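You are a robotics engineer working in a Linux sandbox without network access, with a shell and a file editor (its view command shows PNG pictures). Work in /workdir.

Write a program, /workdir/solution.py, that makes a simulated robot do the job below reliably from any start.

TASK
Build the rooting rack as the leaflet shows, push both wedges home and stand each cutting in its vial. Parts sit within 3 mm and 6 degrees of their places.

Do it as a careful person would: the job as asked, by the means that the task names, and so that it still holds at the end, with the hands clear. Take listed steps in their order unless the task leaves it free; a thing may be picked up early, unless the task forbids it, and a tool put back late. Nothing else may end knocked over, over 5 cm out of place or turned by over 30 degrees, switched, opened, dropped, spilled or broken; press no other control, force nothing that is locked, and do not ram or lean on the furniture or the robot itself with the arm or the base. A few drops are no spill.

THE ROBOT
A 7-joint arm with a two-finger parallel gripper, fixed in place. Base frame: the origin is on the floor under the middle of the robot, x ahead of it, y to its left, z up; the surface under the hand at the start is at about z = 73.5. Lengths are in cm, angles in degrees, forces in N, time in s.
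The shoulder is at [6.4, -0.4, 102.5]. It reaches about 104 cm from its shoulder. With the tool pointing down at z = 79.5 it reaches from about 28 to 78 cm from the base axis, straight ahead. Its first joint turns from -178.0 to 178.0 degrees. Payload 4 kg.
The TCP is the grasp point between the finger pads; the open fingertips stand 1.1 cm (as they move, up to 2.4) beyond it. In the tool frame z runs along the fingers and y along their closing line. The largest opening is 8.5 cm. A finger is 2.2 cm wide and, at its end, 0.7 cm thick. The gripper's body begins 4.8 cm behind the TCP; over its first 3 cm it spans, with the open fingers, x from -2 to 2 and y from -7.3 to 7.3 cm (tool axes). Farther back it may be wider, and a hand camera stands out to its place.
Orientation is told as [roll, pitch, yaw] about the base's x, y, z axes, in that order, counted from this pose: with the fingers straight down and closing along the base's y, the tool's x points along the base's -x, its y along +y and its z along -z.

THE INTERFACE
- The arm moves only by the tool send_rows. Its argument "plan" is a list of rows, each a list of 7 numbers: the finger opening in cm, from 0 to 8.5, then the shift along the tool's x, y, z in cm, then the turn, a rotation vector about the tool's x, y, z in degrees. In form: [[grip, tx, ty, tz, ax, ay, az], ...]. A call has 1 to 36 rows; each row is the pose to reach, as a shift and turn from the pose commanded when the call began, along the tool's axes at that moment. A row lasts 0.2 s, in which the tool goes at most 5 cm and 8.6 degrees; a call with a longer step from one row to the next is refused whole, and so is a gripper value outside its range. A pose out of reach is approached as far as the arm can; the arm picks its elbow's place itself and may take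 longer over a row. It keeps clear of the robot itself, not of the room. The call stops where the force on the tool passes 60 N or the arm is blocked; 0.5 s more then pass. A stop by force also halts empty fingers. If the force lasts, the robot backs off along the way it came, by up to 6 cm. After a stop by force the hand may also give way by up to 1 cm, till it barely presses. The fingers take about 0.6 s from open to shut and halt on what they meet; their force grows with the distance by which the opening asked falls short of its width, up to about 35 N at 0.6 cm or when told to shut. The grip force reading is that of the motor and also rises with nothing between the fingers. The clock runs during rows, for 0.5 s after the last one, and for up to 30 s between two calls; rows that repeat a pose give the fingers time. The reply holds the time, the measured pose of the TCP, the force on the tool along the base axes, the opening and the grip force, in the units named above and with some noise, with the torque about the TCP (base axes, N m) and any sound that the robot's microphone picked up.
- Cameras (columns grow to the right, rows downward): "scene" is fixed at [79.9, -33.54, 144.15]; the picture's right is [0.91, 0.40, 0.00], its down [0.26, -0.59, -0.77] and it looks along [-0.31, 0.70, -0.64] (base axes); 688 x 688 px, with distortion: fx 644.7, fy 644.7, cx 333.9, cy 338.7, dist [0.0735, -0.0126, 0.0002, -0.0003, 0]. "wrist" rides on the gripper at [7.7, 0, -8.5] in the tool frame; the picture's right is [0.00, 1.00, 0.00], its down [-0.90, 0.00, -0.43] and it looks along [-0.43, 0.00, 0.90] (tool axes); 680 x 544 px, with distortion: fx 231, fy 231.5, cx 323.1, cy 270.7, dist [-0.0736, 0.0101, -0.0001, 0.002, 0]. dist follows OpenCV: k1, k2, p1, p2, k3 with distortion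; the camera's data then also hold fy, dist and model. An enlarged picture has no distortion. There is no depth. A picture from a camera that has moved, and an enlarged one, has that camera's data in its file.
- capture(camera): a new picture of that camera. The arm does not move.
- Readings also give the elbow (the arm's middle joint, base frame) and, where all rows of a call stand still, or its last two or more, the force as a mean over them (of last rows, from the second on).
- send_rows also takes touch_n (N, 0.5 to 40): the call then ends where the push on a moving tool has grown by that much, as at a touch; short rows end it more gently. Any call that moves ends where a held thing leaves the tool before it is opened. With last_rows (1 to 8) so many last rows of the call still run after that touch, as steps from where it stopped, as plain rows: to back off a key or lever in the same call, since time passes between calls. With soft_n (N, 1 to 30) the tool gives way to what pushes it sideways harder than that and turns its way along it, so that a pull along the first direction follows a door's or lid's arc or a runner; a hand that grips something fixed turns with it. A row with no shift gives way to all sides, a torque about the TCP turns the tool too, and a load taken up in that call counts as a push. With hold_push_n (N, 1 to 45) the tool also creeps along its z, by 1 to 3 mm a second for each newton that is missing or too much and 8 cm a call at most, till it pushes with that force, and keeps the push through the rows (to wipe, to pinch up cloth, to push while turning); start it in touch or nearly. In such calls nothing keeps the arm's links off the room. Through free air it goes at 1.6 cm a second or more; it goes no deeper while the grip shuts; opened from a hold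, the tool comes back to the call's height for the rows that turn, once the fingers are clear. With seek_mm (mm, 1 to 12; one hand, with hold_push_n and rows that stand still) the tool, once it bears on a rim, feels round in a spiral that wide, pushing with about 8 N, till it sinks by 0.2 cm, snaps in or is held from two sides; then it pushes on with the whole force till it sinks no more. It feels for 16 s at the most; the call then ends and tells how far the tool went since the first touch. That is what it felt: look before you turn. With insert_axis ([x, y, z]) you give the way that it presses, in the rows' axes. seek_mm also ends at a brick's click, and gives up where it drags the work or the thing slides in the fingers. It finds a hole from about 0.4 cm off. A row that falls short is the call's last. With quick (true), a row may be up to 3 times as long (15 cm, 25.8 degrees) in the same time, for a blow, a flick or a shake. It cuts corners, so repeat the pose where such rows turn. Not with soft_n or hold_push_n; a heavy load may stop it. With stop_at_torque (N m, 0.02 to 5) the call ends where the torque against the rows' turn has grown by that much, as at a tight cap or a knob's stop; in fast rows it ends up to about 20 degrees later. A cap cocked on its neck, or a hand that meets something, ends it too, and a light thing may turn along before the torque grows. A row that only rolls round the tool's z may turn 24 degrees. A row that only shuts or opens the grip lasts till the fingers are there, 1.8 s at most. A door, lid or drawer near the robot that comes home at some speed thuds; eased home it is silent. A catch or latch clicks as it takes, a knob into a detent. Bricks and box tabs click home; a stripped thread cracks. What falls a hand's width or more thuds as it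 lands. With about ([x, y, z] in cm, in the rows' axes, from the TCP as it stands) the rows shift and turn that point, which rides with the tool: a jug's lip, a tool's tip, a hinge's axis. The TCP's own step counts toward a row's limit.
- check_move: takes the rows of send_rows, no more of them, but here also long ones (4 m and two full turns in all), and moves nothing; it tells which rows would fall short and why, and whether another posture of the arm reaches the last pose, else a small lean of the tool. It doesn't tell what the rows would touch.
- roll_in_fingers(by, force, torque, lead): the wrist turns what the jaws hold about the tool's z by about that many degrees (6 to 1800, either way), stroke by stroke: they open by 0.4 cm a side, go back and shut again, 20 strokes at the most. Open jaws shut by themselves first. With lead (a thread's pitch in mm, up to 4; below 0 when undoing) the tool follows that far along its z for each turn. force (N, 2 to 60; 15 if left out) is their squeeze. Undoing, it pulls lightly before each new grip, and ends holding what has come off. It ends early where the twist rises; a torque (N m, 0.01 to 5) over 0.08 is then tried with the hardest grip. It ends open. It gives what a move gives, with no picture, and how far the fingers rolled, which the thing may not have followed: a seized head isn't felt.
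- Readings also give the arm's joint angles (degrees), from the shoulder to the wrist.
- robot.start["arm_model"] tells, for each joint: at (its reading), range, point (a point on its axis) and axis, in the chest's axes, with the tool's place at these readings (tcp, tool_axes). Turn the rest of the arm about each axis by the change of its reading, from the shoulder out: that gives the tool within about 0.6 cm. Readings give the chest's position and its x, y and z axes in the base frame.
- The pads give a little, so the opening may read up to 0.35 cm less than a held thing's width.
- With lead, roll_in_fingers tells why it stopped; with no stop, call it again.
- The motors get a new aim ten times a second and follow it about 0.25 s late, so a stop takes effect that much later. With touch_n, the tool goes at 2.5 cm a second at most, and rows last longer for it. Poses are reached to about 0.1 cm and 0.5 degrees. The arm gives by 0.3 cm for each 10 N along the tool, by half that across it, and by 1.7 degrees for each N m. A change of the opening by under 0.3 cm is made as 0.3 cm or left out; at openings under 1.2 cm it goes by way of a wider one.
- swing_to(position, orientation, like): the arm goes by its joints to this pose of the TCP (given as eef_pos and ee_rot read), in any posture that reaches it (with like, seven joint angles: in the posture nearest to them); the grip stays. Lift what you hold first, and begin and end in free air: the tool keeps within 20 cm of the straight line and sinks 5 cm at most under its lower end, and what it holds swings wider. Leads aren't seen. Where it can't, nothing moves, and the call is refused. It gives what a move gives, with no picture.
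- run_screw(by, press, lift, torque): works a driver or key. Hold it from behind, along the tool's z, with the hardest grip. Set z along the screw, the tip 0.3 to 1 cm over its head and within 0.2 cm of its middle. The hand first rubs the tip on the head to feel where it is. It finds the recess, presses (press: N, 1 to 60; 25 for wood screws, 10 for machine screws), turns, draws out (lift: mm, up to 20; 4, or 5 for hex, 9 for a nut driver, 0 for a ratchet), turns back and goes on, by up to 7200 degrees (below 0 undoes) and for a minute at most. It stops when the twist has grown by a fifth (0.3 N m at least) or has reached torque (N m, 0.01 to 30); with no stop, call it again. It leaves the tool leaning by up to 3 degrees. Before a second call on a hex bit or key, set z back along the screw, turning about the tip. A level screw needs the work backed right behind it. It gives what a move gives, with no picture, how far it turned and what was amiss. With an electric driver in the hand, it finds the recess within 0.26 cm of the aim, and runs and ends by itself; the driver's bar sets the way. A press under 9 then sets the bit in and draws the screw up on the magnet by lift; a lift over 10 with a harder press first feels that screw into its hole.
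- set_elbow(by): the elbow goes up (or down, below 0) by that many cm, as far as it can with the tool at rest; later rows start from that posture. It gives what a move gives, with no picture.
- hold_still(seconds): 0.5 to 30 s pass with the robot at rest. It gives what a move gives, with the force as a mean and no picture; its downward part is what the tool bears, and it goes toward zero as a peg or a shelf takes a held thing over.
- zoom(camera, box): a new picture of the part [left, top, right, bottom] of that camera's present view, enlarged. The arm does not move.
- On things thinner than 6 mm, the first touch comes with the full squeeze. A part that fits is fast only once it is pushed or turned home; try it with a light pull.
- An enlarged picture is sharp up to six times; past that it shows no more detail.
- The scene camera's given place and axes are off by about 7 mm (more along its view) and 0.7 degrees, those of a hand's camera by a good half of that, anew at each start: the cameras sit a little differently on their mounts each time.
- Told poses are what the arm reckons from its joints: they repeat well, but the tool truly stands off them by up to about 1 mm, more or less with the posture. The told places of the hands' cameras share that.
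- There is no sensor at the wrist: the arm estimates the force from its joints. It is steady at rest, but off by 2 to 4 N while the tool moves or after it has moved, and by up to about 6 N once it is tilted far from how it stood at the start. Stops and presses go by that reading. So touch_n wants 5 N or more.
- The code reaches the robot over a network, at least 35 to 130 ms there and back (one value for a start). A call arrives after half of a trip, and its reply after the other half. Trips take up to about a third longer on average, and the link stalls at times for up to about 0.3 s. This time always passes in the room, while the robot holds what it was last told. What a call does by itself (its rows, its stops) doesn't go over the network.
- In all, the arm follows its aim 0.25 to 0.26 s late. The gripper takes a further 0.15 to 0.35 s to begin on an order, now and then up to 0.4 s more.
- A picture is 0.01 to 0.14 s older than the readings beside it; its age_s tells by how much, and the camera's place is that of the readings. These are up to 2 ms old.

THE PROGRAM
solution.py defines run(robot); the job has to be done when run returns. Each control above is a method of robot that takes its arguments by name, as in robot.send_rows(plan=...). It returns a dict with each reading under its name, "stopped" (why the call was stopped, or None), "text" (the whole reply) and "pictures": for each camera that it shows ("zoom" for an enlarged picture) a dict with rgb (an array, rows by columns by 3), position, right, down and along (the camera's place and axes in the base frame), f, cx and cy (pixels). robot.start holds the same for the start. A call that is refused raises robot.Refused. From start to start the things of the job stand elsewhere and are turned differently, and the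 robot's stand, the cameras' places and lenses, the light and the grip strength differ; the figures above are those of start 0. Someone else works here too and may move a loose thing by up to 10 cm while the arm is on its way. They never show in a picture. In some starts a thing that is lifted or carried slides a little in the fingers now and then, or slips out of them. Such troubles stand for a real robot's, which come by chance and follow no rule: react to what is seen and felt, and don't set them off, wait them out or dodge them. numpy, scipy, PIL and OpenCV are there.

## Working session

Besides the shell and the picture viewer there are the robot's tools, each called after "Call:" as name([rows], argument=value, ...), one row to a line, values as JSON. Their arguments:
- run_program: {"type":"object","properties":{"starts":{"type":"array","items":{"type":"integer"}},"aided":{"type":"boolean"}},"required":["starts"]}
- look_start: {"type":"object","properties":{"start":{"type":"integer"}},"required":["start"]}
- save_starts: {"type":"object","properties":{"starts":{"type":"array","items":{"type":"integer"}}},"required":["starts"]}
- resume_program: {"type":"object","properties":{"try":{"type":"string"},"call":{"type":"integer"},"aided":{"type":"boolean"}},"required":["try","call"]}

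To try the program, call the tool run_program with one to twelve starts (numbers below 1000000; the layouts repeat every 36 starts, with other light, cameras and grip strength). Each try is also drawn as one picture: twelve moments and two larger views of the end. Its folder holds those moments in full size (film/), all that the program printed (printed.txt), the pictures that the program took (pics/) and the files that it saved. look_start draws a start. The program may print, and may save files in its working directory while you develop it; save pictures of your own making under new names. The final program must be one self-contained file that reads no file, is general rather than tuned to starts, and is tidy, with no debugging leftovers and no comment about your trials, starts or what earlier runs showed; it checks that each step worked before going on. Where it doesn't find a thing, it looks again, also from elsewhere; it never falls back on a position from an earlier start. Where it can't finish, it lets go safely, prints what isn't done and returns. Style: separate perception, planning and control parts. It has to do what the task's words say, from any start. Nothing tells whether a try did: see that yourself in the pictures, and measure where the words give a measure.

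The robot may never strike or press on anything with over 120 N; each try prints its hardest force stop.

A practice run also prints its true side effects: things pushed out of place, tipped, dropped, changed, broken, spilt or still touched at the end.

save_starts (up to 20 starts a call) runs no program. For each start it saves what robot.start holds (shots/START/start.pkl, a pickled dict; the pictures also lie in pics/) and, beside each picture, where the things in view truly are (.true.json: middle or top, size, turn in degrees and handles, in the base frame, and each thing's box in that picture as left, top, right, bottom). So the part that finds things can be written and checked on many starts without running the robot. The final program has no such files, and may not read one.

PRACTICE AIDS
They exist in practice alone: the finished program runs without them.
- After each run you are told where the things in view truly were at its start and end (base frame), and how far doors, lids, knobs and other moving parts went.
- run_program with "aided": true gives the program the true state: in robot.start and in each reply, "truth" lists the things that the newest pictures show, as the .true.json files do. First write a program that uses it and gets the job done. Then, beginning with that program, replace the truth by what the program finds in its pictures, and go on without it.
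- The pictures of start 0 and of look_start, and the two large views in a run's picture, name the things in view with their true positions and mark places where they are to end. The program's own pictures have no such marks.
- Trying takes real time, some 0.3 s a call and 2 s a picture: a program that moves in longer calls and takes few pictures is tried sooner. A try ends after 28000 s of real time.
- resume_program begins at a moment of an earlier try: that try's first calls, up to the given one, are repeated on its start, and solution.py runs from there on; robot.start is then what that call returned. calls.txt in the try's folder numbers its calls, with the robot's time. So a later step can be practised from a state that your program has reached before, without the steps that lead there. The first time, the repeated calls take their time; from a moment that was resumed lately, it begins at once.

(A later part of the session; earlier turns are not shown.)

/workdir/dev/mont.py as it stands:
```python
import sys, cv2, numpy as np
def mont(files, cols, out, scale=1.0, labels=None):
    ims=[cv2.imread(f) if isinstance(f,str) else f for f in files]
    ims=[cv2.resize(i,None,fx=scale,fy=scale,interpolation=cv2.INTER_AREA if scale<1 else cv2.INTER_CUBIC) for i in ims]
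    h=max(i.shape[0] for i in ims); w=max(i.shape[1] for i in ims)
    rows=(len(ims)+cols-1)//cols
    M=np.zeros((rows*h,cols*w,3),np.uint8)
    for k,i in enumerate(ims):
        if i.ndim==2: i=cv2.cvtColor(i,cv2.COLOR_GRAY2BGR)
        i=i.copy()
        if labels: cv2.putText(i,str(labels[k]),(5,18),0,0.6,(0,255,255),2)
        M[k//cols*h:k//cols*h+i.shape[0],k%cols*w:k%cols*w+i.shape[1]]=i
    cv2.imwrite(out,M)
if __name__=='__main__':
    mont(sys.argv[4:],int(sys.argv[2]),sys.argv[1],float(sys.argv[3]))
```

```bash
cd /workdir; grep -n "STEP\|PLAN\|PRINT\|SEATED" runs/024_start19/log.txt | cut -c1-200 | head -70; ls runs/024_start19 | head -40
```

```text
25:#25 STEP left cheek real 69
26:#25 PLAN left cheek ('cheek', array([-22.5 ,   1.5 ,   1.36]), '>', array([-13.8,   0. ,   2. ]), True, np.float64(1.2), 0, 0, np.float64(0.0))
79:#58 SEATED left cheek [0.03 0.07]
81:#59 STEP left cheek real 115
82:#59 STEP right cheek real 115
83:#59 PLAN right cheek ('cheek', array([22.5 ,  1.5 ,  1.36]), '>', array([13.8,  0. ,  2. ]), True, np.float64(1.2), 10, 10, np.float64(0.3))
140:#99 SEATED right cheek [0.03 0.21]
142:#100 STEP right cheek real 159
143:#100 STEP slate real 159
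144:#100 PLAN slate ('slate', array([-33.5,   2.5,   0.4]), '>', array([ 0. , -3.5,  0.8]), True, np.float64(0.5), 10, 10, np.float64(0.4))
195:#135 SEATED slate [0.02 0.04]
197:#136 STEP slate real 192
198:#136 STEP top rail real 192
199:#136 PLAN top rail ('top rail', array([  0. , -17.5,   1.2]), '>', array([0., 0., 8.]), True, np.float64(5.0), 0, 0, np.float64(0.2))
252:#175 SEATED top rail [0.03 0.1 ]
254:#176 STEP top rail real 231
255:#176 STEP left wedge real 231
256:#176 PLAN left wedge ('wedge', array([-25.81,  -0.96,   0.  ]), '>', array([-15.8 ,   0.  ,   8.96]), True, np.float64(1.2), 0, 0, np.float64(0.3))
325:#221 SEATED left wedge [2.3  1.14]
327:#222 STEP left wedge real 279
342:#233 SEATED left wedge [0.05 0.9 ]
343:#233 STEP right wedge real 295
344:#233 PLAN right wedge ('wedge', array([  4.3 , -10.86,   0.  ]), '>', array([15.73,  0.14,  8.96]), True, np.float64(1.2), 10, 10, np.float64(1.4))
390:#267 SEATED right wedge [2.51 1.55]
392:#268 STEP right wedge real 328
407:#279 SEATED right wedge [0.02 0.04]
408:#279 STEP vial 1 real 345
409:#279 PLAN vial 1 ('vial', array([-9.14,  8.27,  0.  ]), '>', array([-9.67, -0.02,  0.8 ]), True, np.float64(2.8), 10, 10, np.float64(0.4))
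416:#284 PRINT vial 1: the vial is not where it was
418:#285 STEP vial 1 real 352
445:#304 PLAN vial 1 ('vial', array([-9.2 ,  8.26,  0.01]), '>', array([-9.67, -0.02,  0.8 ]), True, np.float64(2.8), 10, 10, np.float64(0.4))
487:#335 SEATED vial 1 [0.01 0.08]
489:#336 STEP vial 1 real 422
490:#336 STEP vial 2 real 422
491:#336 PLAN vial 2 ('vial', array([-21.01, -13.18,   0.  ]), '>', array([-3.27,  0.02,  0.8 ]), True, np.float64(2.8), 0, 0, np.float64(0.2))
536:#368 SEATED vial 2 [0.02 0.06]
538:#369 STEP vial 2 real 462
539:#369 STEP vial 3 real 462
540:#369 PLAN vial 3 ('vial', array([-27.06, -21.75,   0.  ]), '>', array([3.13, 0.06, 0.8 ]), True, np.float64(2.8), 0, 0, np.float64(0.4))
584:#402 SEATED vial 3 [0.05 0.24]
586:#403 STEP vial 3 real 503
587:#403 STEP vial 4 real 503
588:#403 PLAN vial 4 ('vial', array([-41.75,  -9.98,   0.  ]), '>', array([9.53, 0.1 , 0.8 ]), True, np.float64(2.8), 10, 10, np.float64(0.6))
630:#436 SEATED vial 4 [0.01 0.06]
632:#437 STEP vial 4 real 544
633:#437 STEP purple cutting real 544
634:#437 PLAN purple cutting ('purple cutting', array([36.14,  3.65,  1.53]), '>', array([-9.67, -0.02, 11.8 ]), True, np.float64(2.9), 33, 60, np.float64(4.5))
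683:#473 SEATED purple cutting [0.03 0.05]
685:#474 STEP purple cutting real 590
686:#474 STEP green cutting real 590
687:#474 PLAN green cutting ('green cutting', array([-6.14, -8.14,  1.61]), '>', array([ 18.51, -20.  ,   1.55]), False, np.float64(2.9), 15, 15, np.float64(0.9))
711:#497 STEP green cutting real 640
712:#497 PLAN green cutting ('green cutting', array([ 18.51, -20.  ,   1.55]), '>', array([-3.27,  0.02, 11.8 ]), True, np.float64(2.9), 36, 60, np.float64(4.5))
761:#533 SEATED green cutting [0.21 0.06]
763:#534 STEP green cutting real 688
764:#534 STEP red cutting real 688
765:#534 PLAN red cutting ('red cutting', array([ 31.97, -12.27,   1.63]), '>', array([-18.51, -20.  ,   1.55]), False, np.float64(2.4), 7, 6, np.float64(4.3))
791:#557 STEP red cutting real 739
792:#557 PLAN red cutting ('red cutting', array([-18.51, -20.  ,   1.55]), '>', array([ 3.13,  0.06, 11.8 ]), True, np.float64(2.9), 36, 60, np.float64(4.6))
837:#592 SEATED red cutting [0.06 0.06]
839:#593 STEP red cutting real 783
840:#593 STEP yellow cutting real 783
841:#593 PLAN yellow cutting ('yellow cutting', array([ 35.96, -18.57,   1.62]), '>', array([ 18.51, -20.  ,   1.55]), False, np.float64(2.4), 12, 12, np.float64(3.3))
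864:#615 STEP yellow cutting real 834
865:#615 PLAN yellow cutting ('yellow cutting', array([ 18.51, -20.  ,   1.55]), '>', array([ 9.53,  0.1 , 11.8 ]), True, np.float64(2.9), 36, 60, np.float64(4.5))
912:#651 SEATED yellow cutting [0.17 0.27]
914:#652 STEP yellow cutting real 880
917:#654 PRINT Not done: nothing
918:#654 PRINT calls 654 real 881 t 785.6
calls.txt
film
film.png
fits.pkl
log.txt
piccalls.pkl
pics
printed.txt
solution.py
state100.pkl
state136.pkl
state176.pkl
state222.pkl
state233.pkl
state25.pkl
state268.pkl
state279.pkl
state285.pkl
state336.pkl
state369.pkl
state403.pkl
state437.pkl
state474.pkl
state497.pkl
state534.pkl
state557.pkl
state59.pkl
state593.pkl
state615.pkl
state652.pkl
```

```bash
cd /workdir; grep -n "STEP\|PLAN\|PRINT\|SEATED" runs/024_start1/log.txt | cut -c1-200 | head -50; cat dev/show2.py; cat dev/common.py | head -60
```

```text
25:#25 STEP left cheek real 68
26:#25 PLAN left cheek ('cheek', array([-22.5 ,   1.5 ,   1.36]), '>', array([-13.8,   0. ,   2. ]), True, np.float64(1.2), 0, 0, np.float64(0.1))
77:#58 SEATED left cheek [0.04 0.16]
79:#59 STEP left cheek real 115
80:#59 STEP right cheek real 115
81:#59 PLAN right cheek ('cheek', array([22.5 ,  1.5 ,  1.36]), '>', array([13.8,  0. ,  2. ]), True, np.float64(1.2), 0, 0, np.float64(0.1))
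130:#92 SEATED right cheek [0.05 0.05]
132:#93 STEP right cheek real 152
133:#93 STEP slate real 152
134:#93 PLAN slate ('slate', array([-33.5,   2.5,   0.4]), '>', array([ 0. , -3.5,  0.8]), True, np.float64(0.5), 30, 30, np.float64(1.7))
185:#128 SEATED slate [0.02 0.1 ]
187:#129 STEP slate real 191
188:#129 STEP top rail real 191
189:#129 PLAN top rail ('top rail', array([  0. , -17.5,   1.2]), '>', array([0., 0., 8.]), True, np.float64(5.0), 20, 20, np.float64(2.9))
242:#170 SEATED top rail [0.04 0.08]
244:#171 STEP top rail real 241
245:#171 STEP left wedge real 241
246:#171 PLAN left wedge ('wedge', array([-35.08,  -1.59,   0.  ]), '>', array([-15.8 ,   0.  ,   8.96]), True, np.float64(1.2), 10, 10, np.float64(3.2))
295:#206 SEATED left wedge [1.73 0.37]
297:#207 STEP left wedge real 275
312:#218 SEATED left wedge [0.01 0.05]
313:#218 STEP right wedge real 290
314:#218 PLAN right wedge ('wedge', array([26.23,  3.08,  0.  ]), '>', array([ 14.26, -18.45,   0.  ]), False, np.float64(4.4), 0, 0, np.float64(3.9))
341:#240 STEP right wedge real 346
342:#240 PLAN right wedge ('wedge', array([ 14.26, -18.45,   0.  ]), '>', array([15.8 ,  0.  ,  8.96]), True, np.float64(1.2), 0, 0, np.float64(0.7))
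508:#350 PRINT right wedge: the wedge would not go in
510:#351 STEP right wedge real 500
642:#439 SEATED right wedge [1.26 1.98]
644:#440 STEP right wedge real 600
659:#451 SEATED right wedge [0.35 0.75]
660:#451 PRINT right wedge: the wedge did not go home
662:#452 STEP right wedge real 611
677:#463 SEATED right wedge [0.34 0.99]
678:#463 PRINT right wedge: the wedge did not go home
680:#464 STEP right wedge real 623
695:#475 SEATED right wedge [0.35 0.66]
696:#475 PRINT right wedge: the wedge did not go home
698:#476 STEP right wedge real 632
713:#487 SEATED right wedge [0.34 0.69]
714:#487 PRINT right wedge: the wedge did not go home
716:#488 STEP right wedge real 640
731:#499 SEATED right wedge [0.34 1.03]
732:#499 PRINT right wedge: the wedge did not go home
734:#500 STEP right wedge real 648
749:#511 SEATED right wedge [0.34 0.75]
750:#511 PRINT right wedge: the wedge did not go home
752:#512 STEP right wedge real 657
767:#523 SEATED right wedge [0.35 0.81]
768:#523 PRINT right wedge: the wedge did not go home
770:#524 STEP right wedge real 665
from common import *
# show2 RUN call[:who]... : whole picture with fitted rack and (cyan) part
run=sys.argv[1]; F=load_fits(run); ims=[]; size=int(os.environ.get('SZ',760))
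for a in sys.argv[2:]:
    c,_,who=a.partition(':'); c=int(c)
    fs=[f for f in F if c in f['calls'] and who in f['who']]; f=fs[0]; v=f['get']()[f['calls'].index(c)]
    k=size/v.size[0]; im=cv2.resize(bgr(v),None,fx=k,fy=k,interpolation=cv2.INTER_CUBIC)
    po=f['pose'] if os.environ.get('IN') else f['out']
    for pc in visible_pieces(v,f['shape'],po,f['hiders']):
        for q in (v.project(apply(po,pc[::2]))+0.5)*k-0.5: cv2.circle(im,(int(round(q[0])),int(round(q[1]))),1,(0,0,255),-1)
    cv2.putText(im,f"{c} {f['who']} {f['s']:.2f}",(4,14),0,0.5,(255,255,255)); ims.append(cv2.copyMakeBorder(im,0,size-len(im),0,0,0))
n=int(os.environ.get('COLS',2))
while len(ims)%n: ims.append(0*ims[0])
cv2.imwrite('view/a.png',np.vstack([np.hstack(ims[i:i+n]) for i in range(0,len(ims),n)]))
import sys, pickle, time, glob, numpy as np, cv2
sys.path.insert(0,'/workdir'); sys.path.insert(0,'/workdir/dev')
from solution import *
from mont import mont
np.set_printoptions(suppress=True,linewidth=170,precision=2)
class R: pass
def load(path,cal=True):
    d=pickle.load(open(path,'rb')); r=R(); r.start=d['start']; arm=Arm(r); arm.set_board(d['board'])
    cam=lambda p: rigid(Rotation.from_matrix(np.c_[p['right'],p['down'],p['along']]).as_matrix(),p['position'])
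    mount=inv(told_tool(r.start))@cam(r.start['pictures']['wrist'])
    views=[arm.view(p,'wrist') for p,_ in d['pics']]
    for v in views: v.told=(v.told[0],v.told[0]@inv(mount)); arm.locate(v)
    if cal:
        board,sup=fit_pose(views,LANDMARKS,np.eye(4),(1.2,1.2,0.4,0,0,1.2))
        arm.set_board(arm.board@board); [arm.locate(v) for v in views]
        b,m,sup=calibrate(views)
        arm.set_board(arm.board@b); arm.mount_errors['wrist']=m; [arm.locate(v) for v in views]
        d['sup']=sup
    return d,arm,views
def bgr(v): return cv2.cvtColor(np.clip(v.rgb,0,255).astype(np.uint8),cv2.COLOR_RGB2BGR)
def truths(d,arm):
    out=[]; by=untwist(arm.board)[5]
    for t in d['truth']:
        p=apply(inv(arm.board),t['centre'])
        if not any(n==t['name'] and norm(p-q)<0.5 for n,q,_,_ in out): out.append((t['name'],p,(t['yaw']-by+180)%360-180,t['tilt']))
    return out
SURVEYS=['runs/008_start0/survey.pkl']+sorted(glob.glob('runs/009_*/survey.pkl'),key=lambda s:int(s.split('start')[1].split('/')[0]))
def overlay(v,shape,pose,hiders=(),size=400,green=False,pad=1.3,others=()):
    uv=v.project(apply(pose,shape.skin)); lo,hi=np.clip(uv.min(0),0,v.size),np.clip(uv.max(0),0,v.size); c=(lo+hi)/2; h=max((hi-lo).max()/2*pad,10); k=size/(2*h)
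    M=np.array([[k,0,size/2-k*c[0]],[0,k,size/2-k*c[1]]])
    src=bgr(v) if not green else cv2.cvtColor(np.clip(128+greenness(v.rgb)*500,0,255).astype(np.uint8),cv2.COLOR_GRAY2BGR)
    im=cv2.warpAffine(src,M,(size,size),flags=cv2.INTER_CUBIC)
    for sh,po,col in ((shape,pose,(0,0,255)),*[(a,b,(255,255,0)) for a,b in others]):
        for pc in visible_pieces(v,sh,po,hiders):
            for q in (v.project(apply(po,pc[::3]))@M[:,:2].T+M[:,2]):
                if 0<=q[0]<size-1 and 0<=q[1]<size-1: im[int(round(q[1])),int(round(q[0]))]=col; im[int(round(q[1]))+(q[1]<size-2),int(round(q[0]))]=col
    return im
import solution as SOL, os
def load_fits(run):
    F=pickle.load(open(f'runs/{run}/fits.pkl','rb')); cache={}
    files=sorted((f for f in os.listdir(f'runs/{run}/pics') if f.endswith('.png') and not f.startswith('000')),key=lambda f:int(f.split('_')[0]))
    names={c:[f] for c,f in zip(pickle.load(open(f'runs/{run}/piccalls.pkl','rb')),files)}; names[0]=['000_scene.png','000_wrist.png']
    def view(d,off=0):
        v=View.__new__(View); v.__dict__.update(d); c=d['call']-off
        fn=[n for n in names[c] if c or v.name in n][0]
        v.rgb=np.float32(cv2.imread(f'runs/{run}/pics/{fn}')[...,::-1])
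        return v
    for f in F:
        f['get']=lambda off=0,f=f:[view(d,off) for d in f['views']]; f['calls']=[d['call'] for d in f['views']]
        f['name']=f['shape'] if isinstance(f['shape'],str) else 'rack'
        f['shape']=getattr(SOL,f['shape']) if isinstance(f['shape'],str) else Shape(f['shape'],BASE.solids)
        f['hiders']=[Solid(*h) for h in f['hiders']]
    return F
```

```bash
cd /workdir; sed -n 256,407p runs/024_start19/log.txt | cut -c1-175 | grep -v "captu\|zoom"
```

```text
#176 PLAN left wedge ('wedge', array([-25.81,  -0.96,   0.  ]), '>', array([-15.8 ,   0.  ,   8.96]), True, np.float64(1.2), 0, 0, np.float64(0.3))
#177   send_ n1  t203 [-0.06 -0.07 14.35] F [ 0.5  1.6 -0.2] g 2.39 0.0 
#178   swing n0  t206 [-26.53  -2.52  18.86] F [-1.   1.6  1.3] g 2.39 0.0 
#179   send_ n2  t207 [-26.48  -2.53  14.85] F [0.7 1.1 0.2] g 2.39 0.0 
#181  fit confirm WEDGE [180, 181] [-0.09  0.06  0.    0.    0.    0.73] s0.67 at [-25.91  -1.01   0.  ]
#181  fit confirm WEDGE [180, 181] [-0.09  0.06  0.    0.    0.    0.7 ] s0.66 at [-25.91  -1.01   0.  ]
#181  share confirm wedge 0.98
#181  fit review VIAL [180] [0. 0. 0. 0. 0. 0.] snan at [-27.06 -21.75   0.  ]
#181  share review vial nan
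#181  fit review VIAL [180] [0. 0. 0. 0. 0. 0.] snan at [-41.75  -9.98   0.  ]
#181  share review vial nan
#181  fit review VIAL [180] [-0.14  0.42  0.    0.    0.    0.  ] s0.63 at [-21.15 -12.76   0.  ]
#181  share review vial nan
#181  fit review CUTTING [180] [ 0.02  0.09 -0.01  0.   -0.76  0.2 ] s0.75 at [-6.16 -8.23  1.59]
#181  share review green cutting 0.83
#182   send_ n5 {'touch_n': 8.0} t212 [-26.6   -2.61   5.31] F [ 0.2 -0.4  1.2] g 2.39 0.0 
#184  fit confirm WEDGE [183, 184] [-0.02 -0.03  0.    0.    0.   -0.03] s0.57 at [-25.89  -1.04   0.  ]
#184  fit confirm WEDGE [183, 184] [-0.02 -0.03  0.    0.    0.   -0.04] s0.57 at [-25.89  -1.04   0.  ]
#184  share confirm wedge 1.0
#185   send_ n2 {'touch_n': 8.0} t214 [-26.6   -2.66   2.81] F [ 0.6 -0.1  2.4] g 2.39 0.1 
#186   send_ n1  t215 [-26.6   -2.66   2.83] F [ 0.7 -0.1  2.3] g 1.2 19.0 
#187   send_ n3  t216 [-26.61  -2.67   4.37] F [-1.   0.7  0.9] g 1.2 19.1 
#188   send_ n4  t217 [-26.59  -2.69  15.35] F [-0.1  2.3 -0.1] g 1.2 19.9 
#189   swing n0  t221 [-18.34  -0.06  15.37] F [-2.1  1.1  0.6] g 1.2 19.1 
#193  fit in_hand WEDGE [190, 191, 193] [ 0.   -0.01 -0.05  0.    0.17 -0.  ] s0.49 at [-16.58  -0.05  12.59]
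#193  fit in_hand WEDGE [190, 191, 193] [ 0.08 -0.   -0.09 -0.01  0.8   0.01] s0.58 at [-16.47  -0.05  12.65]
#194   send_ n2 {'touch_n': 8.0} t223 [-19.25  -0.01  11.88] F [1.  2.7 0.4] g 1.2 19.7 
#198  fit follow_rack rack [195, 196, 198] [-0.06 -0.04  0.    0.    0.    0.37] s0.47 at [-0.06  0.05  0.  ]
#198  fit follow_rack rack [195, 196, 198] [-0.07 -0.04  0.    0.    0.    0.37] s0.48 at [-0.07  0.05  0.  ]
#198  fit at_rack rack [195] [ 0.07  0.06 -0.   -0.   -0.    0.  ] s0.59 at [-0.06 -0.07  0.02]
#198  fit at_rack rack [196] [ 0.06  0.07 -0.    0.   -0.    0.  ] s0.48 at [-0.07 -0.06  0.02]
#198  fit at_rack rack [198] [ 0.01 -0.03 -0.    0.   -0.    0.  ] s0.62 at [-0.01  0.02  0.03]
#198  fit in_hand WEDGE [195, 196, 198] [ 0.01 -0.03  0.04  0.01 -0.12 -0.02] s0.52 at [-17.42   0.04   9.09]
#198  fit in_hand WEDGE [195, 196, 198] [ 0.02 -0.03  0.06  0.02 -0.72 -0.05] s0.58 at [-17.44   0.05   9.05]
#199   send_ n2  t225 [-18.79  -0.03  11.81] F [-0.5  2.9  1.4] g 1.2 18.7 
#200   send_ n10 {'touch_n': 6} t227 [-17.58  -0.    11.9 ] F [-1.4  2.4  3.3] g 1.2 19.5 
#204  fit follow_rack rack [201, 202, 204] [ 0.54 -0.02  0.    0.    0.    0.49] s0.37 at [0.54 0.1  0.  ]
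#204  fit follow_rack rack [201, 202, 204] [ 0.54 -0.02  0.    0.    0.    0.51] s0.37 at [0.54 0.1  0.  ]
#204  fit at_rack rack [201] [ 0.02 -0.02  0.   -0.    0.    0.  ] s0.54 at [ 0.02 -0.02 -0.01]
#204  fit at_rack rack [202] [ 0.03 -0.01 -0.   -0.   -0.   -0.  ] s0.31 at [ 0.   -0.03 -0.  ]
#204  fit at_rack rack [204] [-0.01 -0.04  0.    0.   -0.    0.  ] s0.38 at [-0.02  0.    0.03]
#204  fit in_hand WEDGE [201, 202, 204] [-0.02  0.05 -0.02 -0.02  0.02  0.02] s0.54 at [-15.76  -0.01   9.11]
#204  fit in_hand WEDGE [201, 202, 204] [ 0.    0.06 -0.06 -0.05 -0.06  0.05] s0.57 at [-15.74  -0.02   9.14]
#205   send_ n6  t229 [-19.32  -0.05  11.83] F [1.2 1.3 1.2] g 1.2 19.2 
#209  fit follow_rack rack [206, 207, 209] [-0.61 -0.02  0.    0.    0.   -0.15] s0.48 at [-0.61 -0.06 -0.  ]
#209  fit follow_rack rack [206, 207, 209] [-0.61 -0.02  0.    0.    0.   -0.16] s0.47 at [-0.61 -0.06  0.  ]
#209  fit at_rack rack [206] [ 0.01 -0.01  0.   -0.   -0.   -0.  ] s0.60 at [ 0.01 -0.01 -0.  ]
#209  fit at_rack rack [207] [ 0.01  0.   -0.    0.    0.   -0.  ] s0.53 at [-0.   -0.01 -0.  ]
#209  fit at_rack rack [209] [ 0.07  0.04 -0.   -0.    0.    0.  ] s0.48 at [ 0.06  0.05 -0.03]
#209  fit in_hand WEDGE [206, 207, 209] [-0.01 -0.   -0.02 -0.    0.05 -0.  ] s0.55 at [-17.5   -0.04   9.06]
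#209  fit in_hand WEDGE [206, 207, 209] [-0.14  0.   -0.04 -0.01 -0.05  0.01] s0.56 at [-17.64  -0.05   9.08]
#210   send_ n2  t231 [-18.76  -0.02  11.87] F [-2.1  2.2  3.4] g 1.2 19.5 
#211   send_ n10 {'touch_n': 6} t233 [-17.7   -0.04  11.88] F [-1.8  0.8  3.7] g 1.2 19.0 
#215  fit follow_rack rack [212, 213, 215] [ 0.55 -0.02  0.    0.    0.    0.3 ] s0.35 at [0.55 0.06 0.  ]
#215  fit follow_rack rack [212, 213, 215] [ 0.55  0.09  0.    0.    0.   -0.32] s0.35 at [0.55 0.01 0.  ]
#215  fit at_rack rack [212] [ 0.05 -0.04 -0.   -0.   -0.   -0.  ] s0.27 at [ 0.04 -0.05 -0.02]
#215  fit at_rack rack [213] [ 0.05  0.23  0.    0.   -0.   -0.  ] s0.16 at [-0.21 -0.05  0.09]
#215  fit at_rack rack [215] [0.34 0.3  0.   0.   0.   0.  ] s0.44 at [ 0.33  0.2  -0.24]
#215  fit in_hand WEDGE [212, 213, 215] [-0.01  0.03 -0.01 -0.01 -0.    0.01] s0.46 at [-15.89  -0.07   9.12]
#215  fit in_hand WEDGE [212, 213, 215] [-0.05  0.04 -0.02 -0.03  1.11  0.03] s0.49 at [-15.87  -0.07   9.16]
#216   send_ n1  t235 [-17.58  -0.1   11.69] F [-1.3 -0.   0.9] g 2.39 0.1 
#217   send_ n4  t236 [-17.56  -0.07  14.69] F [-1.   0.3  0. ] g 2.39 0.0 
#221  fit follow_rack rack [218, 219, 221] [ 0.    0.02  0.    0.    0.   -0.17] s0.50 at [ 0.   -0.02  0.  ]
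#221  fit follow_rack rack [218, 219, 221] [ 0.    0.02  0.    0.    0.   -0.18] s0.50 at [ 0.   -0.02 -0.  ]
#221  fit at_rack rack [218] [ 0.04 -0.02  0.    0.    0.   -0.  ] s0.61 at [ 0.02 -0.04 -0.01]
#221  fit at_rack rack [219] [-0.02 -0.    0.   -0.    0.    0.  ] s0.52 at [0.   0.02 0.  ]
#221  fit at_rack rack [221] [0.06 0.03 0.   0.   0.   0.  ] s0.47 at [ 0.05  0.05 -0.03]
#221  fit check_seated WEDGE [218, 219, 221] [ 0.    0.01  0.   -0.03  0.01 -0.03] s0.36 at [-15.87  -0.05   8.96]
#221  fit check_seated WEDGE [218, 219, 221] [-0.49  0.01  0.07  0.32 -0.97 -0.49] s0.63 at [-16.35  -0.05   9.03]
#221 SEATED left wedge [2.3  1.14]
#222   send_ n1  t237 [-17.55  -0.09  14.84] F [-0.4  1.3  0.5] g 2.39 0.1 
#222 STEP left wedge real 279
#223   send_ n1  t239 [-17.58  -0.03  14.83] F [-0.3  0.8  0.5] g 6.48 0.0 
#224   swing n0  t244 [-14.81  -0.04  14.23] F [-0.8  1.1 -0.1] g 6.48 0.0 
#225   send_ n2 {'touch_n': 8.0} t246 [-15.95  -0.06  12.24] F [-0.1  1.4  0.6] g 6.48 0.1 
#226   send_ n6  t247 [-14.78  -0.04  12.32] F [-0.3  1.8  0.7] g 6.48 0.0 
#227   send_ n1  t253 [-14.78  -0.04  12.33] F [-0.4  1.9  0.6] g 3.0 19.4 
#228   send_ n1  t254 [-14.77  -0.05  12.32] F [-0.2  1.8  0.4] g 4.2 0.1 
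#229   send_ n1  t255 [-14.78  -0.04  14.76] F [-1.5  1.6  0.4] g 4.2 0.0 
#233  fit follow_rack rack [230, 231, 233] [ 0.03  0.06  0.    0.    0.   -0.39] s0.64 at [ 0.03 -0.03  0.  ]
#233  fit follow_rack rack [230, 231, 233] [ 0.03  0.07  0.    0.    0.   -0.42] s0.64 at [ 0.03 -0.03  0.  ]
#233  fit at_rack rack [230] [ 0.04  0.06  0.    0.    0.   -0.  ] s0.78 at [ 0.04 -0.05  0.03]
#233  fit at_rack rack [231] [ 0.03 -0.    0.    0.    0.   -0.  ] s0.38 at [ 0.03  0.   -0.  ]
#233  fit at_rack rack [233] [0.06 0.03 0.   0.   0.   0.  ] s0.52 at [ 0.05  0.05 -0.02]
#233  fit check_seated WEDGE [230, 231, 233] [ 0.01  0.03 -0.01 -0.03 -0.05 -0.03] s0.42 at [-14.06  -0.02   8.99]
#233  fit check_seated WEDGE [230, 231, 233] [ 0.03  0.05  0.01 -0.09 -0.62 -0.65] s0.51 at [-14.04   0.     9.01]
#233 SEATED left wedge [0.05 0.9 ]
#233 STEP right wedge real 295
#233 PLAN right wedge ('wedge', array([  4.3 , -10.86,   0.  ]), '>', array([15.73,  0.14,  8.96]), True, np.float64(1.2), 10, 10, np.float64(1.4))
#234   send_ n1  t257 [-14.79  -0.04  14.72] F [-1.6  1.3  0.7] g 2.39 0.0 
#235   swing n0  t262 [  5.62 -11.16  17.02] F [ 0.6  0.6 -0.2] g 2.39 0.0 
#236   send_ n1  t263 [  5.57 -11.13  15.07] F [ 0.1  3.  -1.5] g 2.39 0.1 
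#238  fit confirm WEDGE [237, 238] [ 0.04 -0.    0.    0.    0.    0.24] s0.63 at [  4.26 -10.85   0.  ]
#238  fit confirm WEDGE [237, 238] [ 0.05 -0.    0.    0.    0.    0.24] s0.64 at [  4.26 -10.85   0.  ]
#238  share confirm wedge 1.0
#238  fit review CUTTING [237] [ 0.08  0.01  0.02 -0.   -2.   -0.58] s0.86 at [-6.22 -8.16  1.61]
#238  share review green cutting 0.94
#239   send_ n5 {'touch_n': 8.0} t268 [  5.55 -11.16   6.08] F [-0.6  2.1  0.3] g 2.39 0.0 
#241  fit confirm WEDGE [240, 241] [-0.02  0.05  0.    0.    0.   -0.14] s0.67 at [  4.26 -10.89   0.  ]
#241  fit confirm WEDGE [240, 241] [-0.02  0.04  0.    0.    0.   -0.1 ] s0.67 at [  4.26 -10.89   0.  ]
#241  share confirm wedge 1.0
#242   send_ n2 {'touch_n': 8.0} t269 [  5.52 -11.18   3.59] F [0.4 2.2 0.7] g 2.39 0.0 
#243   send_ n1  t270 [  5.55 -11.19   3.61] F [0.4 2.1 0.8] g 1.2 19.7 
#244   send_ n3  t272 [  5.6  -11.14   5.08] F [-0.6 -0.4 -1.4] g 1.2 19.9 
#245   send_ n4  t273 [  5.62 -11.18  16.17] F [-1.   3.1 -1. ] g 1.2 19.5 
#246   swing n0  t276 [17.84  0.16 16.07] F [-0.2 -0.2 -0.1] g 1.2 20.0 
#250  fit in_hand WEDGE [247, 248, 250] [ 0.02  0.01  0.01 -0.    0.1  -0.01] s0.55 at [16.55  0.13 12.46]
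#250  fit in_hand WEDGE [247, 248, 250] [ 0.09  0.01 -0.12 -0.01  0.92 -0.02] s0.67 at [16.64  0.13 12.58]
#251   send_ n2 {'touch_n': 8.0} t278 [18.61  0.17 12.57] F [-0.7  1.1  0. ] g 1.2 19.7 
#255  fit follow_rack rack [252, 253, 255] [-0.02  0.05  0.    0.    0.   -0.15] s0.59 at [ 0.02 -0.01  0.  ]
#255  fit follow_rack rack [252, 253, 255] [-0.03  0.05  0.    0.    0.   -0.17] s0.59 at [ 0.03 -0.01  0.  ]
#255  fit at_rack rack [252] [ 0.06  0.   -0.    0.    0.    0.  ] s0.88 at [-0.   -0.06  0.  ]
#255  fit at_rack rack [253] [ 0.16  0.02  0.    0.    0.   -0.  ] s0.70 at [-0.01 -0.16  0.01]
#255  fit at_rack rack [255] [-0.01  0.04  0.    0.   -0.   -0.  ] s0.60 at [ 0.02 -0.03 -0.03]
#255  fit in_hand WEDGE [252, 253, 255] [-0.05 -0.01 -0.04  0.   -0.22  0.01] s0.45 at [17.27  0.16  9.14]
#255  fit in_hand WEDGE [252, 253, 255] [ 0.01 -0.01  0.04  0.01 -2.3   0.02] s0.53 at [17.22  0.16  9.12]
#256   send_ n2  t279 [18.12  0.15 12.7 ] F [ 1.3 -0.3  3.7] g 1.2 20.0 
#257   send_ n10 {'touch_n': 6} t282 [17.12  0.14 12.65] F [4.7 1.3 4.9] g 1.2 19.4 
#261  fit follow_rack rack [258, 259, 261] [-0.11 -0.    0.    0.    0.   -0.09] s0.31 at [ 0.11  0.03 -0.  ]
#261  fit follow_rack rack [258, 259, 261] [ 0.73  0.01  0.    0.    0.   -0.17] s0.37 at [-0.73  0.03  0.  ]
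#261  fit at_rack rack [258] [-0.01 -0.09  0.    0.   -0.   -0.  ] s0.48 at [ 0.08  0.01 -0.04]
#261  fit at_rack rack [259] [-0.   -0.08  0.   -0.   -0.   -0.  ] s0.34 at [ 0.07  0.   -0.04]
#261  fit at_rack rack [261] [-0.04 -0.06  0.    0.   -0.   -0.  ] s0.35 at [-0.06 -0.01  0.03]
#261  fit in_hand WEDGE [258, 259, 261] [ 0.02 -0.01  0.02  0.    0.05  0.  ] s0.40 at [15.94  0.16  9.12]
#261  fit in_hand WEDGE [258, 259, 261] [-0.03 -0.01 -0.13  0.02  1.08  0.01] s0.46 at [15.91  0.17  9.24]
#262   send_ n1  t284 [17.13  0.11 12.65] F [2.1 1.4 0.3] g 2.39 0.0 
#263   send_ n4  t285 [16.28  0.16 15.2 ] F [ 1.4  2.  -0.1] g 2.39 0.1 
#267  fit follow_rack rack [264, 265, 267] [-0.    0.04  0.    0.    0.   -0.04] s0.57 at [ 0.   -0.03  0.  ]
#267  fit follow_rack rack [264, 265, 267] [-0.    0.04  0.    0.    0.   -0.05] s0.57 at [ 0.   -0.03  0.  ]
#267  fit at_rack rack [264] [ 0.11  0.    0.    0.    0.   -0.  ] s0.76 at [-0.   -0.11 -0.  ]
#267  fit at_rack rack [265] [ 0.13  0.01 -0.    0.   -0.   -0.  ] s0.53 at [-0.01 -0.13  0.  ]
#267  fit at_rack rack [267] [-0.02  0.03  0.    0.   -0.   -0.  ] s0.59 at [ 0.01 -0.03 -0.02]
#267  fit check_seated WEDGE [264, 265, 267] [ 0.   -0.03 -0.    0.03  0.    0.03] s0.27 at [15.73  0.16  8.96]
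#267  fit check_seated WEDGE [264, 265, 267] [-0.69 -0.04 -0.09  0.14 -1.51  0.33] s0.48 at [16.43  0.18  8.87]
#267 SEATED right wedge [2.51 1.55]
#268   send_ n1  t286 [16.28  0.16 15.17] F [1.3 1.9 0. ] g 2.39 0.0 
#268 STEP right wedge real 328
#269   send_ n1  t288 [16.29  0.17 15.2 ] F [-1.3  2.5 -0.7] g 6.76 0.1 
#270   swing n0  t293 [14.67 -0.25 14.26] F [1.1 1.6 1.7] g 6.76 0.0 
#271   send_ n2 {'touch_n': 8.0} t295 [15.83 -0.17 12.36] F [0.9 0.4 0.1] g 6.76 0.1 
#272   send_ n7  t297 [14.64 -0.21 12.46] F [ 0.1  0.4 -0.1] g 6.76 0.1 
#273   send_ n1  t302 [14.65 -0.19 12.45] F [0.4 3.1 2.6] g 3.0 19.5 
#274   send_ n1  t303 [14.63 -0.19 12.36] F [0.4 2.4 1.8] g 4.2 0.1 
#275   send_ n1  t304 [14.58 -0.26 14.86] F [1.1 1.8 0.9] g 4.2 0.0 
#279  fit follow_rack rack [276, 277, 279] [-0.03  0.08  0.    0.    0.   -0.25] s0.66 at [ 0.03 -0.02  0.  ]
#279  fit follow_rack rack [276, 277, 279] [-0.03  0.08  0.    0.    0.   -0.26] s0.65 at [ 0.03 -0.02  0.  ]
#279  fit at_rack rack [276] [ 0.05  0.02  0.   -0.   -0.    0.  ] s0.69 at [ 0.05 -0.02  0.01]
#279  fit at_rack rack [277] [0.03 0.09 0.   0.   0.   0.  ] s0.58 at [ 0.03 -0.09  0.03]
#279  fit at_rack rack [279] [-0.03  0.04  0.    0.   -0.   -0.  ] s0.59 at [ 0.   -0.04 -0.03]
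#279  fit check_seated WEDGE [276, 277, 279] [ 0.01  0.01  0.    0.   -0.    0.04] s0.36 at [13.92  0.11  9.  ]
#279  fit check_seated WEDGE [276, 277, 279] [ 0.04  0.05 -0.02  0.44 -0.72 -0.22] s0.41 at [13.89  0.08  8.98]
#279 SEATED right wedge [0.02 0.04]
```

```bash
cd /workdir; sed -n 246,313p runs/024_start1/log.txt | cut -c1-175 | grep -v "captu\|zoom"; echo; sed -n 342,420p runs/024_start1/log.txt | cut -c1-175 | grep -v "captu\|zoom"
```

```text
#171 PLAN left wedge ('wedge', array([-35.08,  -1.59,   0.  ]), '>', array([-15.8 ,   0.  ,   8.96]), True, np.float64(1.2), 10, 10, np.float64(3.2))
#172   send_ n1  t219 [-3.61 -0.   14.56] F [-0.1 -1.5  0. ] g 2.36 0.0 
#173   send_ n2  t220 [-3.53 -0.02 18.58] F [-0.1 -1.5 -0.8] g 2.36 0.1 
#174   swing n0  t226 [-35.04  -1.17  15.02] F [-0.1 -1.8 -0.6] g 2.36 0.0 
#176  fit confirm WEDGE [175, 176] [-0.06 -0.01  0.    0.    0.    0.1 ] s0.72 at [-35.09  -1.53   0.  ]
#176  fit confirm WEDGE [175, 176] [-0.06 -0.01  0.    0.    0.    0.1 ] s0.72 at [-35.09  -1.53   0.  ]
#176  share confirm wedge 1.0
#176  fit review VIAL [175] [ 0.1  -0.02  0.    0.    0.    0.  ] s0.52 at [-40.09  -7.78   0.  ]
#176  share review vial 0.81
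#176  fit review VIAL [175] [ 0.08 -0.02  0.    0.   -0.    1.19] s0.55 at [-30.16  21.45   0.5 ]
#176  share review vial nan
#177   send_ n5 {'touch_n': 8.0} t231 [-35.12  -1.16   5.48] F [-1.2 -1.8  0. ] g 2.36 0.0 
#179  fit confirm WEDGE [178, 179] [-0.03  0.03  0.    0.    0.   -0.4 ] s0.68 at [-35.07  -1.49   0.  ]
#179  fit confirm WEDGE [178, 179] [-0.04  0.03  0.    0.    0.   -0.4 ] s0.68 at [-35.07  -1.49   0.  ]
#179  share confirm wedge 1.0
#180   send_ n2 {'touch_n': 8.0} t232 [-35.07  -1.03   3.  ] F [-0.9 -0.8 -0.1] g 2.36 0.0 
#181   send_ n1  t234 [-35.13  -1.11   3.01] F [-0.4 -1.4  0.4] g 1.21 23.0 
#182   send_ n3  t235 [-35.11  -1.05   4.53] F [-0.7 -1.2 -1.4] g 1.21 23.2 
#183   send_ n4  t236 [-35.09  -1.05  15.52] F [-0.4 -1.1 -0.8] g 1.21 23.5 
#184   swing n0  t242 [-17.03   0.02  17.54] F [-0.2 -1.1 -0.8] g 1.21 23.4 
#185   send_ n1  t243 [-16.98  -0.    15.5 ] F [-0.2 -2.2  0. ] g 1.21 23.4 
#189  fit in_hand WEDGE [186, 187, 189] [-0.01 -0.    0.03 -0.    0.04  0.  ] s0.48 at [-16.55  -0.01  12.48]
#189  fit in_hand WEDGE [186, 187, 189] [-0.07 -0.    0.08  0.    0.4  -0.01] s0.59 at [-16.5   -0.    12.44]
#190   send_ n2 {'touch_n': 8.0} t245 [-17.86   0.03  12.18] F [ 0.4 -2.3 -0.6] g 1.21 23.5 
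#194  fit follow_rack rack [191, 192, 194] [ 0.04  0.04  0.    0.    0.   -0.08] s0.67 at [0.04 0.02 0.  ]
#194  fit follow_rack rack [191, 192, 194] [ 0.04  0.04  0.    0.    0.   -0.09] s0.67 at [0.04 0.02 0.  ]
#194  fit at_rack rack [191] [0.01 0.07 0.   0.   0.   0.  ] s0.87 at [0.04 0.01 0.05]
#194  fit at_rack rack [192] [-0.    0.01  0.    0.    0.    0.  ] s0.77 at [ 0.01 -0.    0.01]
#194  fit at_rack rack [194] [-0.   -0.04 -0.   -0.   -0.   -0.  ] s0.68 at [0.02 0.02 0.03]
#194  fit in_hand WEDGE [191, 192, 194] [ 0.02 -0.02  0.01  0.    0.02 -0.01] s0.55 at [-17.38   0.02   9.1 ]
#194  fit in_hand WEDGE [191, 192, 194] [ 0.03 -0.02  0.01  0.01 -0.1  -0.02] s0.55 at [-17.38   0.02   9.11]
#195   send_ n2  t247 [-17.4    0.04  11.98] F [ 0.1 -0.9  0.4] g 1.21 22.7 
#196   send_ n10 {'touch_n': 6} t249 [-16.17   0.03  12.01] F [-0.6 -2.3 -1.7] g 1.21 23.5 
#200  fit follow_rack rack [197, 198, 200] [ 0.03  0.04  0.    0.    0.   -0.03] s0.73 at [0.03 0.03 0.  ]
#200  fit follow_rack rack [197, 198, 200] [ 0.03  0.04  0.    0.    0.   -0.03] s0.73 at [0.03 0.03 0.  ]
#200  fit at_rack rack [197] [ 0.02  0.04  0.   -0.    0.    0.  ] s0.91 at [0.03 0.02 0.03]
#200  fit at_rack rack [198] [ 0.02  0.01  0.   -0.   -0.    0.  ] s0.66 at [0.01 0.02 0.01]
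#200  fit at_rack rack [200] [ 0.   -0.04 -0.   -0.   -0.   -0.  ] s0.70 at [0.02 0.02 0.03]
#200  fit in_hand WEDGE [197, 198, 200] [ 0.02 -0.    0.01  0.    0.05 -0.  ] s0.55 at [-15.7    0.     8.93]
#200  fit in_hand WEDGE [197, 198, 200] [ 0.01 -0.    0.02  0.    0.47 -0.01] s0.55 at [-15.71   0.     8.91]
#201   send_ n1  t251 [-16.19   0.03  12.01] F [-0.7 -2.4 -1.7] g 2.45 0.1 
#202   send_ n4  t252 [-16.78   0.06  15.05] F [ 0.2 -1.7 -0.3] g 2.45 0.1 
#206  fit follow_rack rack [203, 204, 206] [ 0.05  0.06  0.    0.    0.   -0.07] s0.68 at [0.05 0.04 0.  ]
#206  fit follow_rack rack [203, 204, 206] [ 0.05  0.06  0.    0.    0.   -0.07] s0.68 at [0.05 0.04 0.  ]
#206  fit at_rack rack [203] [ 0.05  0.05  0.    0.   -0.   -0.  ] s0.81 at [0.04 0.05 0.03]
#206  fit at_rack rack [204] [ 0.05  0.07 -0.    0.    0.    0.  ] s0.57 at [0.05 0.05 0.04]
#206  fit at_rack rack [206] [ 0.   -0.04 -0.   -0.   -0.   -0.  ] s0.67 at [0.02 0.02 0.03]
#206  fit check_seated WEDGE [203, 204, 206] [ 0.01 -0.    0.01  0.01  0.01 -0.  ] s0.56 at [-15.79  -0.     8.97]
#206  fit check_seated WEDGE [203, 204, 206] [ 0.08 -0.    0.03  0.14 -0.34 -0.02] s0.67 at [-15.72  -0.     8.99]
#206 SEATED left wedge [1.73 0.37]
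#207   send_ n1  t254 [-16.74   0.06  15.  ] F [ 0.2 -1.7 -0.3] g 2.45 0.1 
#207 STEP left wedge real 275
#208   send_ n1  t255 [-16.74   0.06  15.  ] F [ 0.2 -1.7 -0.3] g 5.92 0.1 
#209   swing n0  t260 [-14.67  -0.05  14.42] F [-1.3 -0.7  0. ] g 5.92 0.1 
#210   send_ n2 {'touch_n': 8.0} t261 [-15.55  -0.03  12.26] F [-0.1 -1.5 -0.1] g 5.92 0.0 
#211   send_ n5  t263 [-14.68   0.02  12.3 ] F [-0.3 -0.7 -0.9] g 5.92 0.1 
#212   send_ n1  t268 [-14.68   0.02  12.32] F [-0.  -0.7 -0.5] g 3.01 20.4 
#213   send_ n1  t269 [-14.67   0.02  12.32] F [-0.3 -0.7 -0.9] g 4.19 0.0 
#214   send_ n1  t270 [-14.74  -0.    14.74] F [-0.7 -1.6  0. ] g 4.19 0.0 
#218  fit follow_rack rack [215, 216, 218] [0.03 0.02 0.   0.   0.   0.03] s0.71 at [0.03 0.03 0.  ]
#218  fit follow_rack rack [215, 216, 218] [0.03 0.02 0.   0.   0.   0.03] s0.71 at [0.03 0.03 0.  ]
#218  fit at_rack rack [215] [ 0.04 -0.02 -0.    0.   -0.   -0.  ] s0.83 at [ 0.04  0.02 -0.01]
#218  fit at_rack rack [216] [ 0.03 -0.01  0.   -0.   -0.    0.  ] s0.59 at [ 0.03  0.01 -0.01]
#218  fit at_rack rack [218] [ 0.01 -0.06 -0.   -0.   -0.   -0.  ] s0.66 at [0.03 0.02 0.04]
#218  fit check_seated WEDGE [215, 216, 218] [ 0.01 -0.01 -0.   -0.    0.01  0.05] s0.51 at [-13.99  -0.01   9.  ]
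#218  fit check_seated WEDGE [215, 216, 218] [ 0.02 -0.02 -0.02 -0.4  -0.42  0.42] s0.53 at [-13.98  -0.02   8.98]
#218 SEATED left wedge [0.01 0.05]
#218 STEP right wedge real 290

#240 PLAN right wedge ('wedge', array([ 14.26, -18.45,   0.  ]), '>', array([15.8 ,  0.  ,  8.96]), True, np.float64(1.2), 0, 0, np.float64(0.7))
#241   send_ n1  t328 [ 14.24 -18.46  14.43] F [-1.2 -0.8  0.1] g 2.39 0.0 
#242   swing n0  t333 [ 13.38 -16.96  14.86] F [-0.  -0.8  0. ] g 2.39 0.0 
#244  fit confirm WEDGE [243, 244] [0.04 0.06 0.   0.   0.   0.36] s0.72 at [ 14.34 -18.45   0.  ]
#244  fit confirm WEDGE [243, 244] [0.04 0.06 0.   0.   0.   0.36] s0.72 at [ 14.34 -18.45   0.  ]
#244  share confirm wedge 0.99
#244  fit review VIAL [243] [0.03 0.04 0.   0.   0.   0.  ] s0.49 at [  0.73 -10.71   0.  ]
#244  share review vial 0.73
#244  fit review CUTTING [243] [-0.01 -0.01 -0.01 -0.    0.18 -0.23] s0.82 at [ 28.44 -17.02   1.69]
#244  share review purple cutting nan
#245   send_ n5 {'touch_n': 8.0} t338 [ 13.41 -16.93   5.34] F [-0.5 -1.6  0.7] g 2.39 0.1 
#247  fit confirm WEDGE [246, 247] [-0.06 -0.04  0.    0.    0.    0.11] s0.64 at [ 14.28 -18.42   0.  ]
#247  fit confirm WEDGE [246, 247] [-0.06 -0.04  0.    0.    0.    0.16] s0.66 at [ 14.28 -18.42  -0.  ]
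#247  share confirm wedge 0.99
#248   send_ n2 {'touch_n': 8.0} t340 [ 13.39 -16.93   2.81] F [-1.2 -1.3 -0.6] g 2.39 0.0 
#249   send_ n1  t341 [ 13.38 -16.94   2.83] F [-1.3 -1.3 -0.4] g 1.21 20.7 
#250   send_ n3  t342 [ 13.39 -16.92   4.33] F [-0.9 -1.2 -0.9] g 1.21 21.4 
#251   send_ n4  t344 [ 13.38 -16.95  15.42] F [-0.  -1.7 -0.7] g 1.21 21.0 
#252   swing n0  t351 [18.28 -0.02 15.28] F [ 0.1 -1.1 -1.6] g 1.21 21.1 
#256  fit in_hand WEDGE [253, 254, 256] [-0.03  0.03 -0.04 -0.01 -0.19 -0.02] s0.49 at [16.49 -0.06 12.49]
#256  fit in_hand WEDGE [253, 254, 256] [ 0.05  0.03 -0.08 -0.02  0.87 -0.04] s0.53 at [16.62 -0.06 12.5 ]
#257   send_ n2 {'touch_n': 8.0} t354 [19.2   0.01 11.97] F [-1.2 -2.  -0.7] g 1.21 21.3 
#261  fit follow_rack rack [258, 259, 261] [-0.09 -0.04  0.    0.    0.    0.04] s0.54 at [0.09 0.03 0.  ]
#261  fit follow_rack rack [258, 259, 261] [-0.09 -0.04  0.    0.    0.    0.05] s0.54 at [0.09 0.03 0.  ]
#261  fit at_rack rack [258] [ 0.03  0.06  0.   -0.    0.    0.  ] s0.85 at [-0.04 -0.03  0.04]
#261  fit at_rack rack [259] [ 0.06  0.05 -0.   -0.    0.   -0.  ] s0.60 at [-0.04 -0.06  0.04]
#261  fit at_rack rack [261] [ 0.03 -0.05  0.   -0.   -0.   -0.  ] s0.68 at [ 0.04 -0.    0.05]
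#261  fit in_hand WEDGE [258, 259, 261] [-0.   -0.01  0.01  0.    0.04  0.01] s0.47 at [17.43 -0.    9.16]
#261  fit in_hand WEDGE [258, 259, 261] [-0.02 -0.03 -0.04  0.02  1.91  0.03] s0.50 at [17.5   0.01  9.15]
#262   send_ n2  t356 [18.69  0.02 11.84] F [ 0.2 -0.   2.8] g 1.21 21.4 
#263   send_ n10 {'touch_n': 6} t358 [17.63 -0.09 11.88] F [ 1.1 -0.5  2.8] g 1.21 21.2 
#267  fit follow_rack rack [264, 265, 267] [ 0.48 -0.08  0.    0.    0.    0.01] s0.44 at [-0.48  0.08  0.  ]
#267  fit follow_rack rack [264, 265, 267] [ 0.48 -0.08  0.    0.    0.    0.01] s0.44 at [-0.48  0.08  0.  ]
#267  fit at_rack rack [264] [-0.01  0.16  0.    0.    0.    0.  ] s0.54 at [-0.12  0.01  0.1 ]
#267  fit at_rack rack [265] [-0.05  0.2   0.    0.    0.   -0.  ] s0.33 at [-0.15  0.05  0.13]
#267  fit at_rack rack [267] [ 0.  0.  0. -0. -0. -0.] s0.49 at [-0. -0. -0.]
#267  fit in_hand WEDGE [264, 265, 267] [-0.01 -0.01 -0.01  0.   -0.03  0.01] s0.33 at [15.84 -0.08  9.09]
#267  fit in_hand WEDGE [264, 265, 267] [ 0.12 -0.02 -0.01  0.02  0.03  0.02] s0.46 at [15.98 -0.08  9.08]
#268   send_ n6  t361 [18.81  0.13 11.79] F [-3.9 -2.6  3.6] g 1.21 21.1 
#272  fit follow_rack rack [269, 270, 272] [-0.19 -0.1   0.    0.    0.   -0.46] s0.29 at [0.19 0.2  0.  ]
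#272  fit follow_rack rack [269, 270, 272] [-1.2  -0.07  0.    0.    0.   -0.57] s0.41 at [1.2 0.2 0. ]
#272  fit at_rack rack [269] [-0.01  0.15  0.   -0.   -0.    0.  ] s0.50 at [-0.1   0.01  0.11]
#272  fit at_rack rack [270] [-0.04  0.1   0.    0.   -0.   -0.  ] s0.34 at [-0.06  0.04  0.07]
#272  fit at_rack rack [272] [ 0.07 -0.04  0.    0.   -0.   -0.  ] s0.45 at [ 0.06 -0.03  0.04]
#272  fit in_hand WEDGE [269, 270, 272] [-0.01 -0.01  0.    0.   -0.02  0.  ] s0.44 at [17.12  0.13  9.01]
#272  fit in_hand WEDGE [269, 270, 272] [-0.02 -0.01  0.03  0.01 -0.85  0.01] s0.47 at [17.06  0.13  9.  ]
#273   send_ n1  t362 [19.21  0.11 11.71] F [-4.  -1.8  2.8] g 1.21 21.1 
#274   send_ n9 {'touch_n': 6} t364 [18.44  0.1  11.76] F [ 0.2 -1.9  2.1] g 1.21 20.8 
#278  fit follow_rack rack [275, 276, 278] [0.48 0.02 0.   0.   0.   0.74] s0.59 at [-0.47 -0.2   0.  ]
#278  fit follow_rack rack [275, 276, 278] [0.47 0.01 0.   0.   0.   0.82] s0.60 at [-0.47 -0.21  0.  ]
#278  fit at_rack rack [275] [ 0.07  0.11 -0.    0.   -0.   -0.  ] s0.78 at [-0.08 -0.07  0.07]
#278  fit at_rack rack [276] [ 0.09  0.11  0.   -0.    0.   -0.  ] s0.52 at [-0.08 -0.09  0.07]
#278  fit at_rack rack [278] [-0. -0.  0. -0. -0. -0.] s0.68 at [-0.  0.  0.]
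#278  fit in_hand WEDGE [275, 276, 278] [ 0.03 -0.02 -0.01  0.01 -0.    0.01] s0.49 at [16.82  0.17  8.96]
#278  fit in_hand WEDGE [275, 276, 278] [ 0.08 -0.02 -0.02  0.02 -0.3   0.03] s0.58 at [16.85  0.17  8.98]
#279   send_ n5  t367 [19.71  0.19 11.73] F [-0.4 -2.4 -0.5] g 1.21 21.0 
#283  fit follow_rack rack [280, 281, 283] [-0.02  0.    0.    0.    0.    0.01] s0.58 at [ 0.02 -0.    0.  ]
#283  fit follow_rack rack [280, 281, 283] [-0.02  0.    0.    0.    0.    0.  ] s0.59 at [ 0.02 -0.    0.  ]
#283  fit at_rack rack [280] [ 0.07  0.09  0.    0.    0.   -0.  ] s0.72 at [-0.06 -0.07  0.07]
#283  fit at_rack rack [281] [ 0.09  0.1  -0.   -0.   -0.   -0.  ] s0.58 at [-0.07 -0.09  0.07]
#283  fit at_rack rack [283] [ 0.01 -0.01 -0.   -0.   -0.    0.  ] s0.70 at [ 0.01 -0.    0.01]
#283  fit in_hand WEDGE [280, 281, 283] [-0.01  0.01 -0.   -0.   -0.08 -0.01] s0.50 at [18.09  0.22  8.96]
#283  fit in_hand WEDGE [280, 281, 283] [ 0.03  0.01  0.05 -0.01 -1.11 -0.01] s0.53 at [18.09  0.23  8.94]
#284   send_ n3  t369 [18.74  0.18 11.78] F [ 0.3 -1.4  1.9] g 1.21 20.8 
#285   send_ n10 {'touch_n': 6} t372 [17.68  0.13 11.83] F [ 2.  -1.6  2.8] g 1.21 21.1 
#289  fit follow_rack rack [286, 287, 289] [ 0.61 -0.05  0.    0.    0.   -0.11] s0.47 at [-0.61  0.07  0.  ]
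#289  fit follow_rack rack [286, 287, 289] [ 0.62 -0.04  0.    0.    0.   -0.13] s0.47 at [-0.62  0.08  0.  ]
#289  fit at_rack rack [286] [-0.02  0.18  0.    0.    0.    0.  ] s0.58 at [-0.13  0.02  0.12]
#289  fit at_rack rack [287] [-0.03  0.17  0.   -0.   -0.    0.  ] s0.38 at [-0.13  0.03  0.12]
#289  fit at_rack rack [289] [-0.  0.  0. -0. -0.  0.] s0.48 at [-0.  0. -0.]
#289  fit in_hand WEDGE [286, 287, 289] [-0.   -0.01 -0.    0.   -0.07  0.  ] s0.42 at [16.07  0.17  9.06]
#289  fit in_hand WEDGE [286, 287, 289] [ 0.01 -0.    0.02 -0.   -1.02 -0.01] s0.46 at [16.04  0.17  9.07]
#290   send_ n6  t374 [18.88  0.2  11.73] F [-2.9 -3.2  4. ] g 1.21 20.8 
#294  fit follow_rack rack [291, 292, 294] [-0.29 -0.08  0.    0.    0.   -1.19] s0.31 at [0.29 0.37 0.  ]
#294  fit follow_rack rack [291, 292, 294] [-1.19 -0.05  0.    0.    0.   -1.29] s0.41 at [1.19 0.36 0.  ]
#294  fit at_rack rack [291] [-0.01  0.    0.   -0.    0.   -0.  ] s0.63 at [-0.    0.01  0.  ]
#294  fit at_rack rack [292] [ 0.01  0.14  0.    0.   -0.    0.  ] s0.46 at [-0.09 -0.02  0.1 ]
#294  fit at_rack rack [294] [ 0.17 -0.1   0.    0.    0.    0.  ] s0.46 at [ 0.15 -0.09  0.09]
#294  fit in_hand WEDGE [291, 292, 294] [-0.01  0.02 -0.02 -0.01 -0.07 -0.01] s0.33 at [17.26  0.2   8.98]
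```

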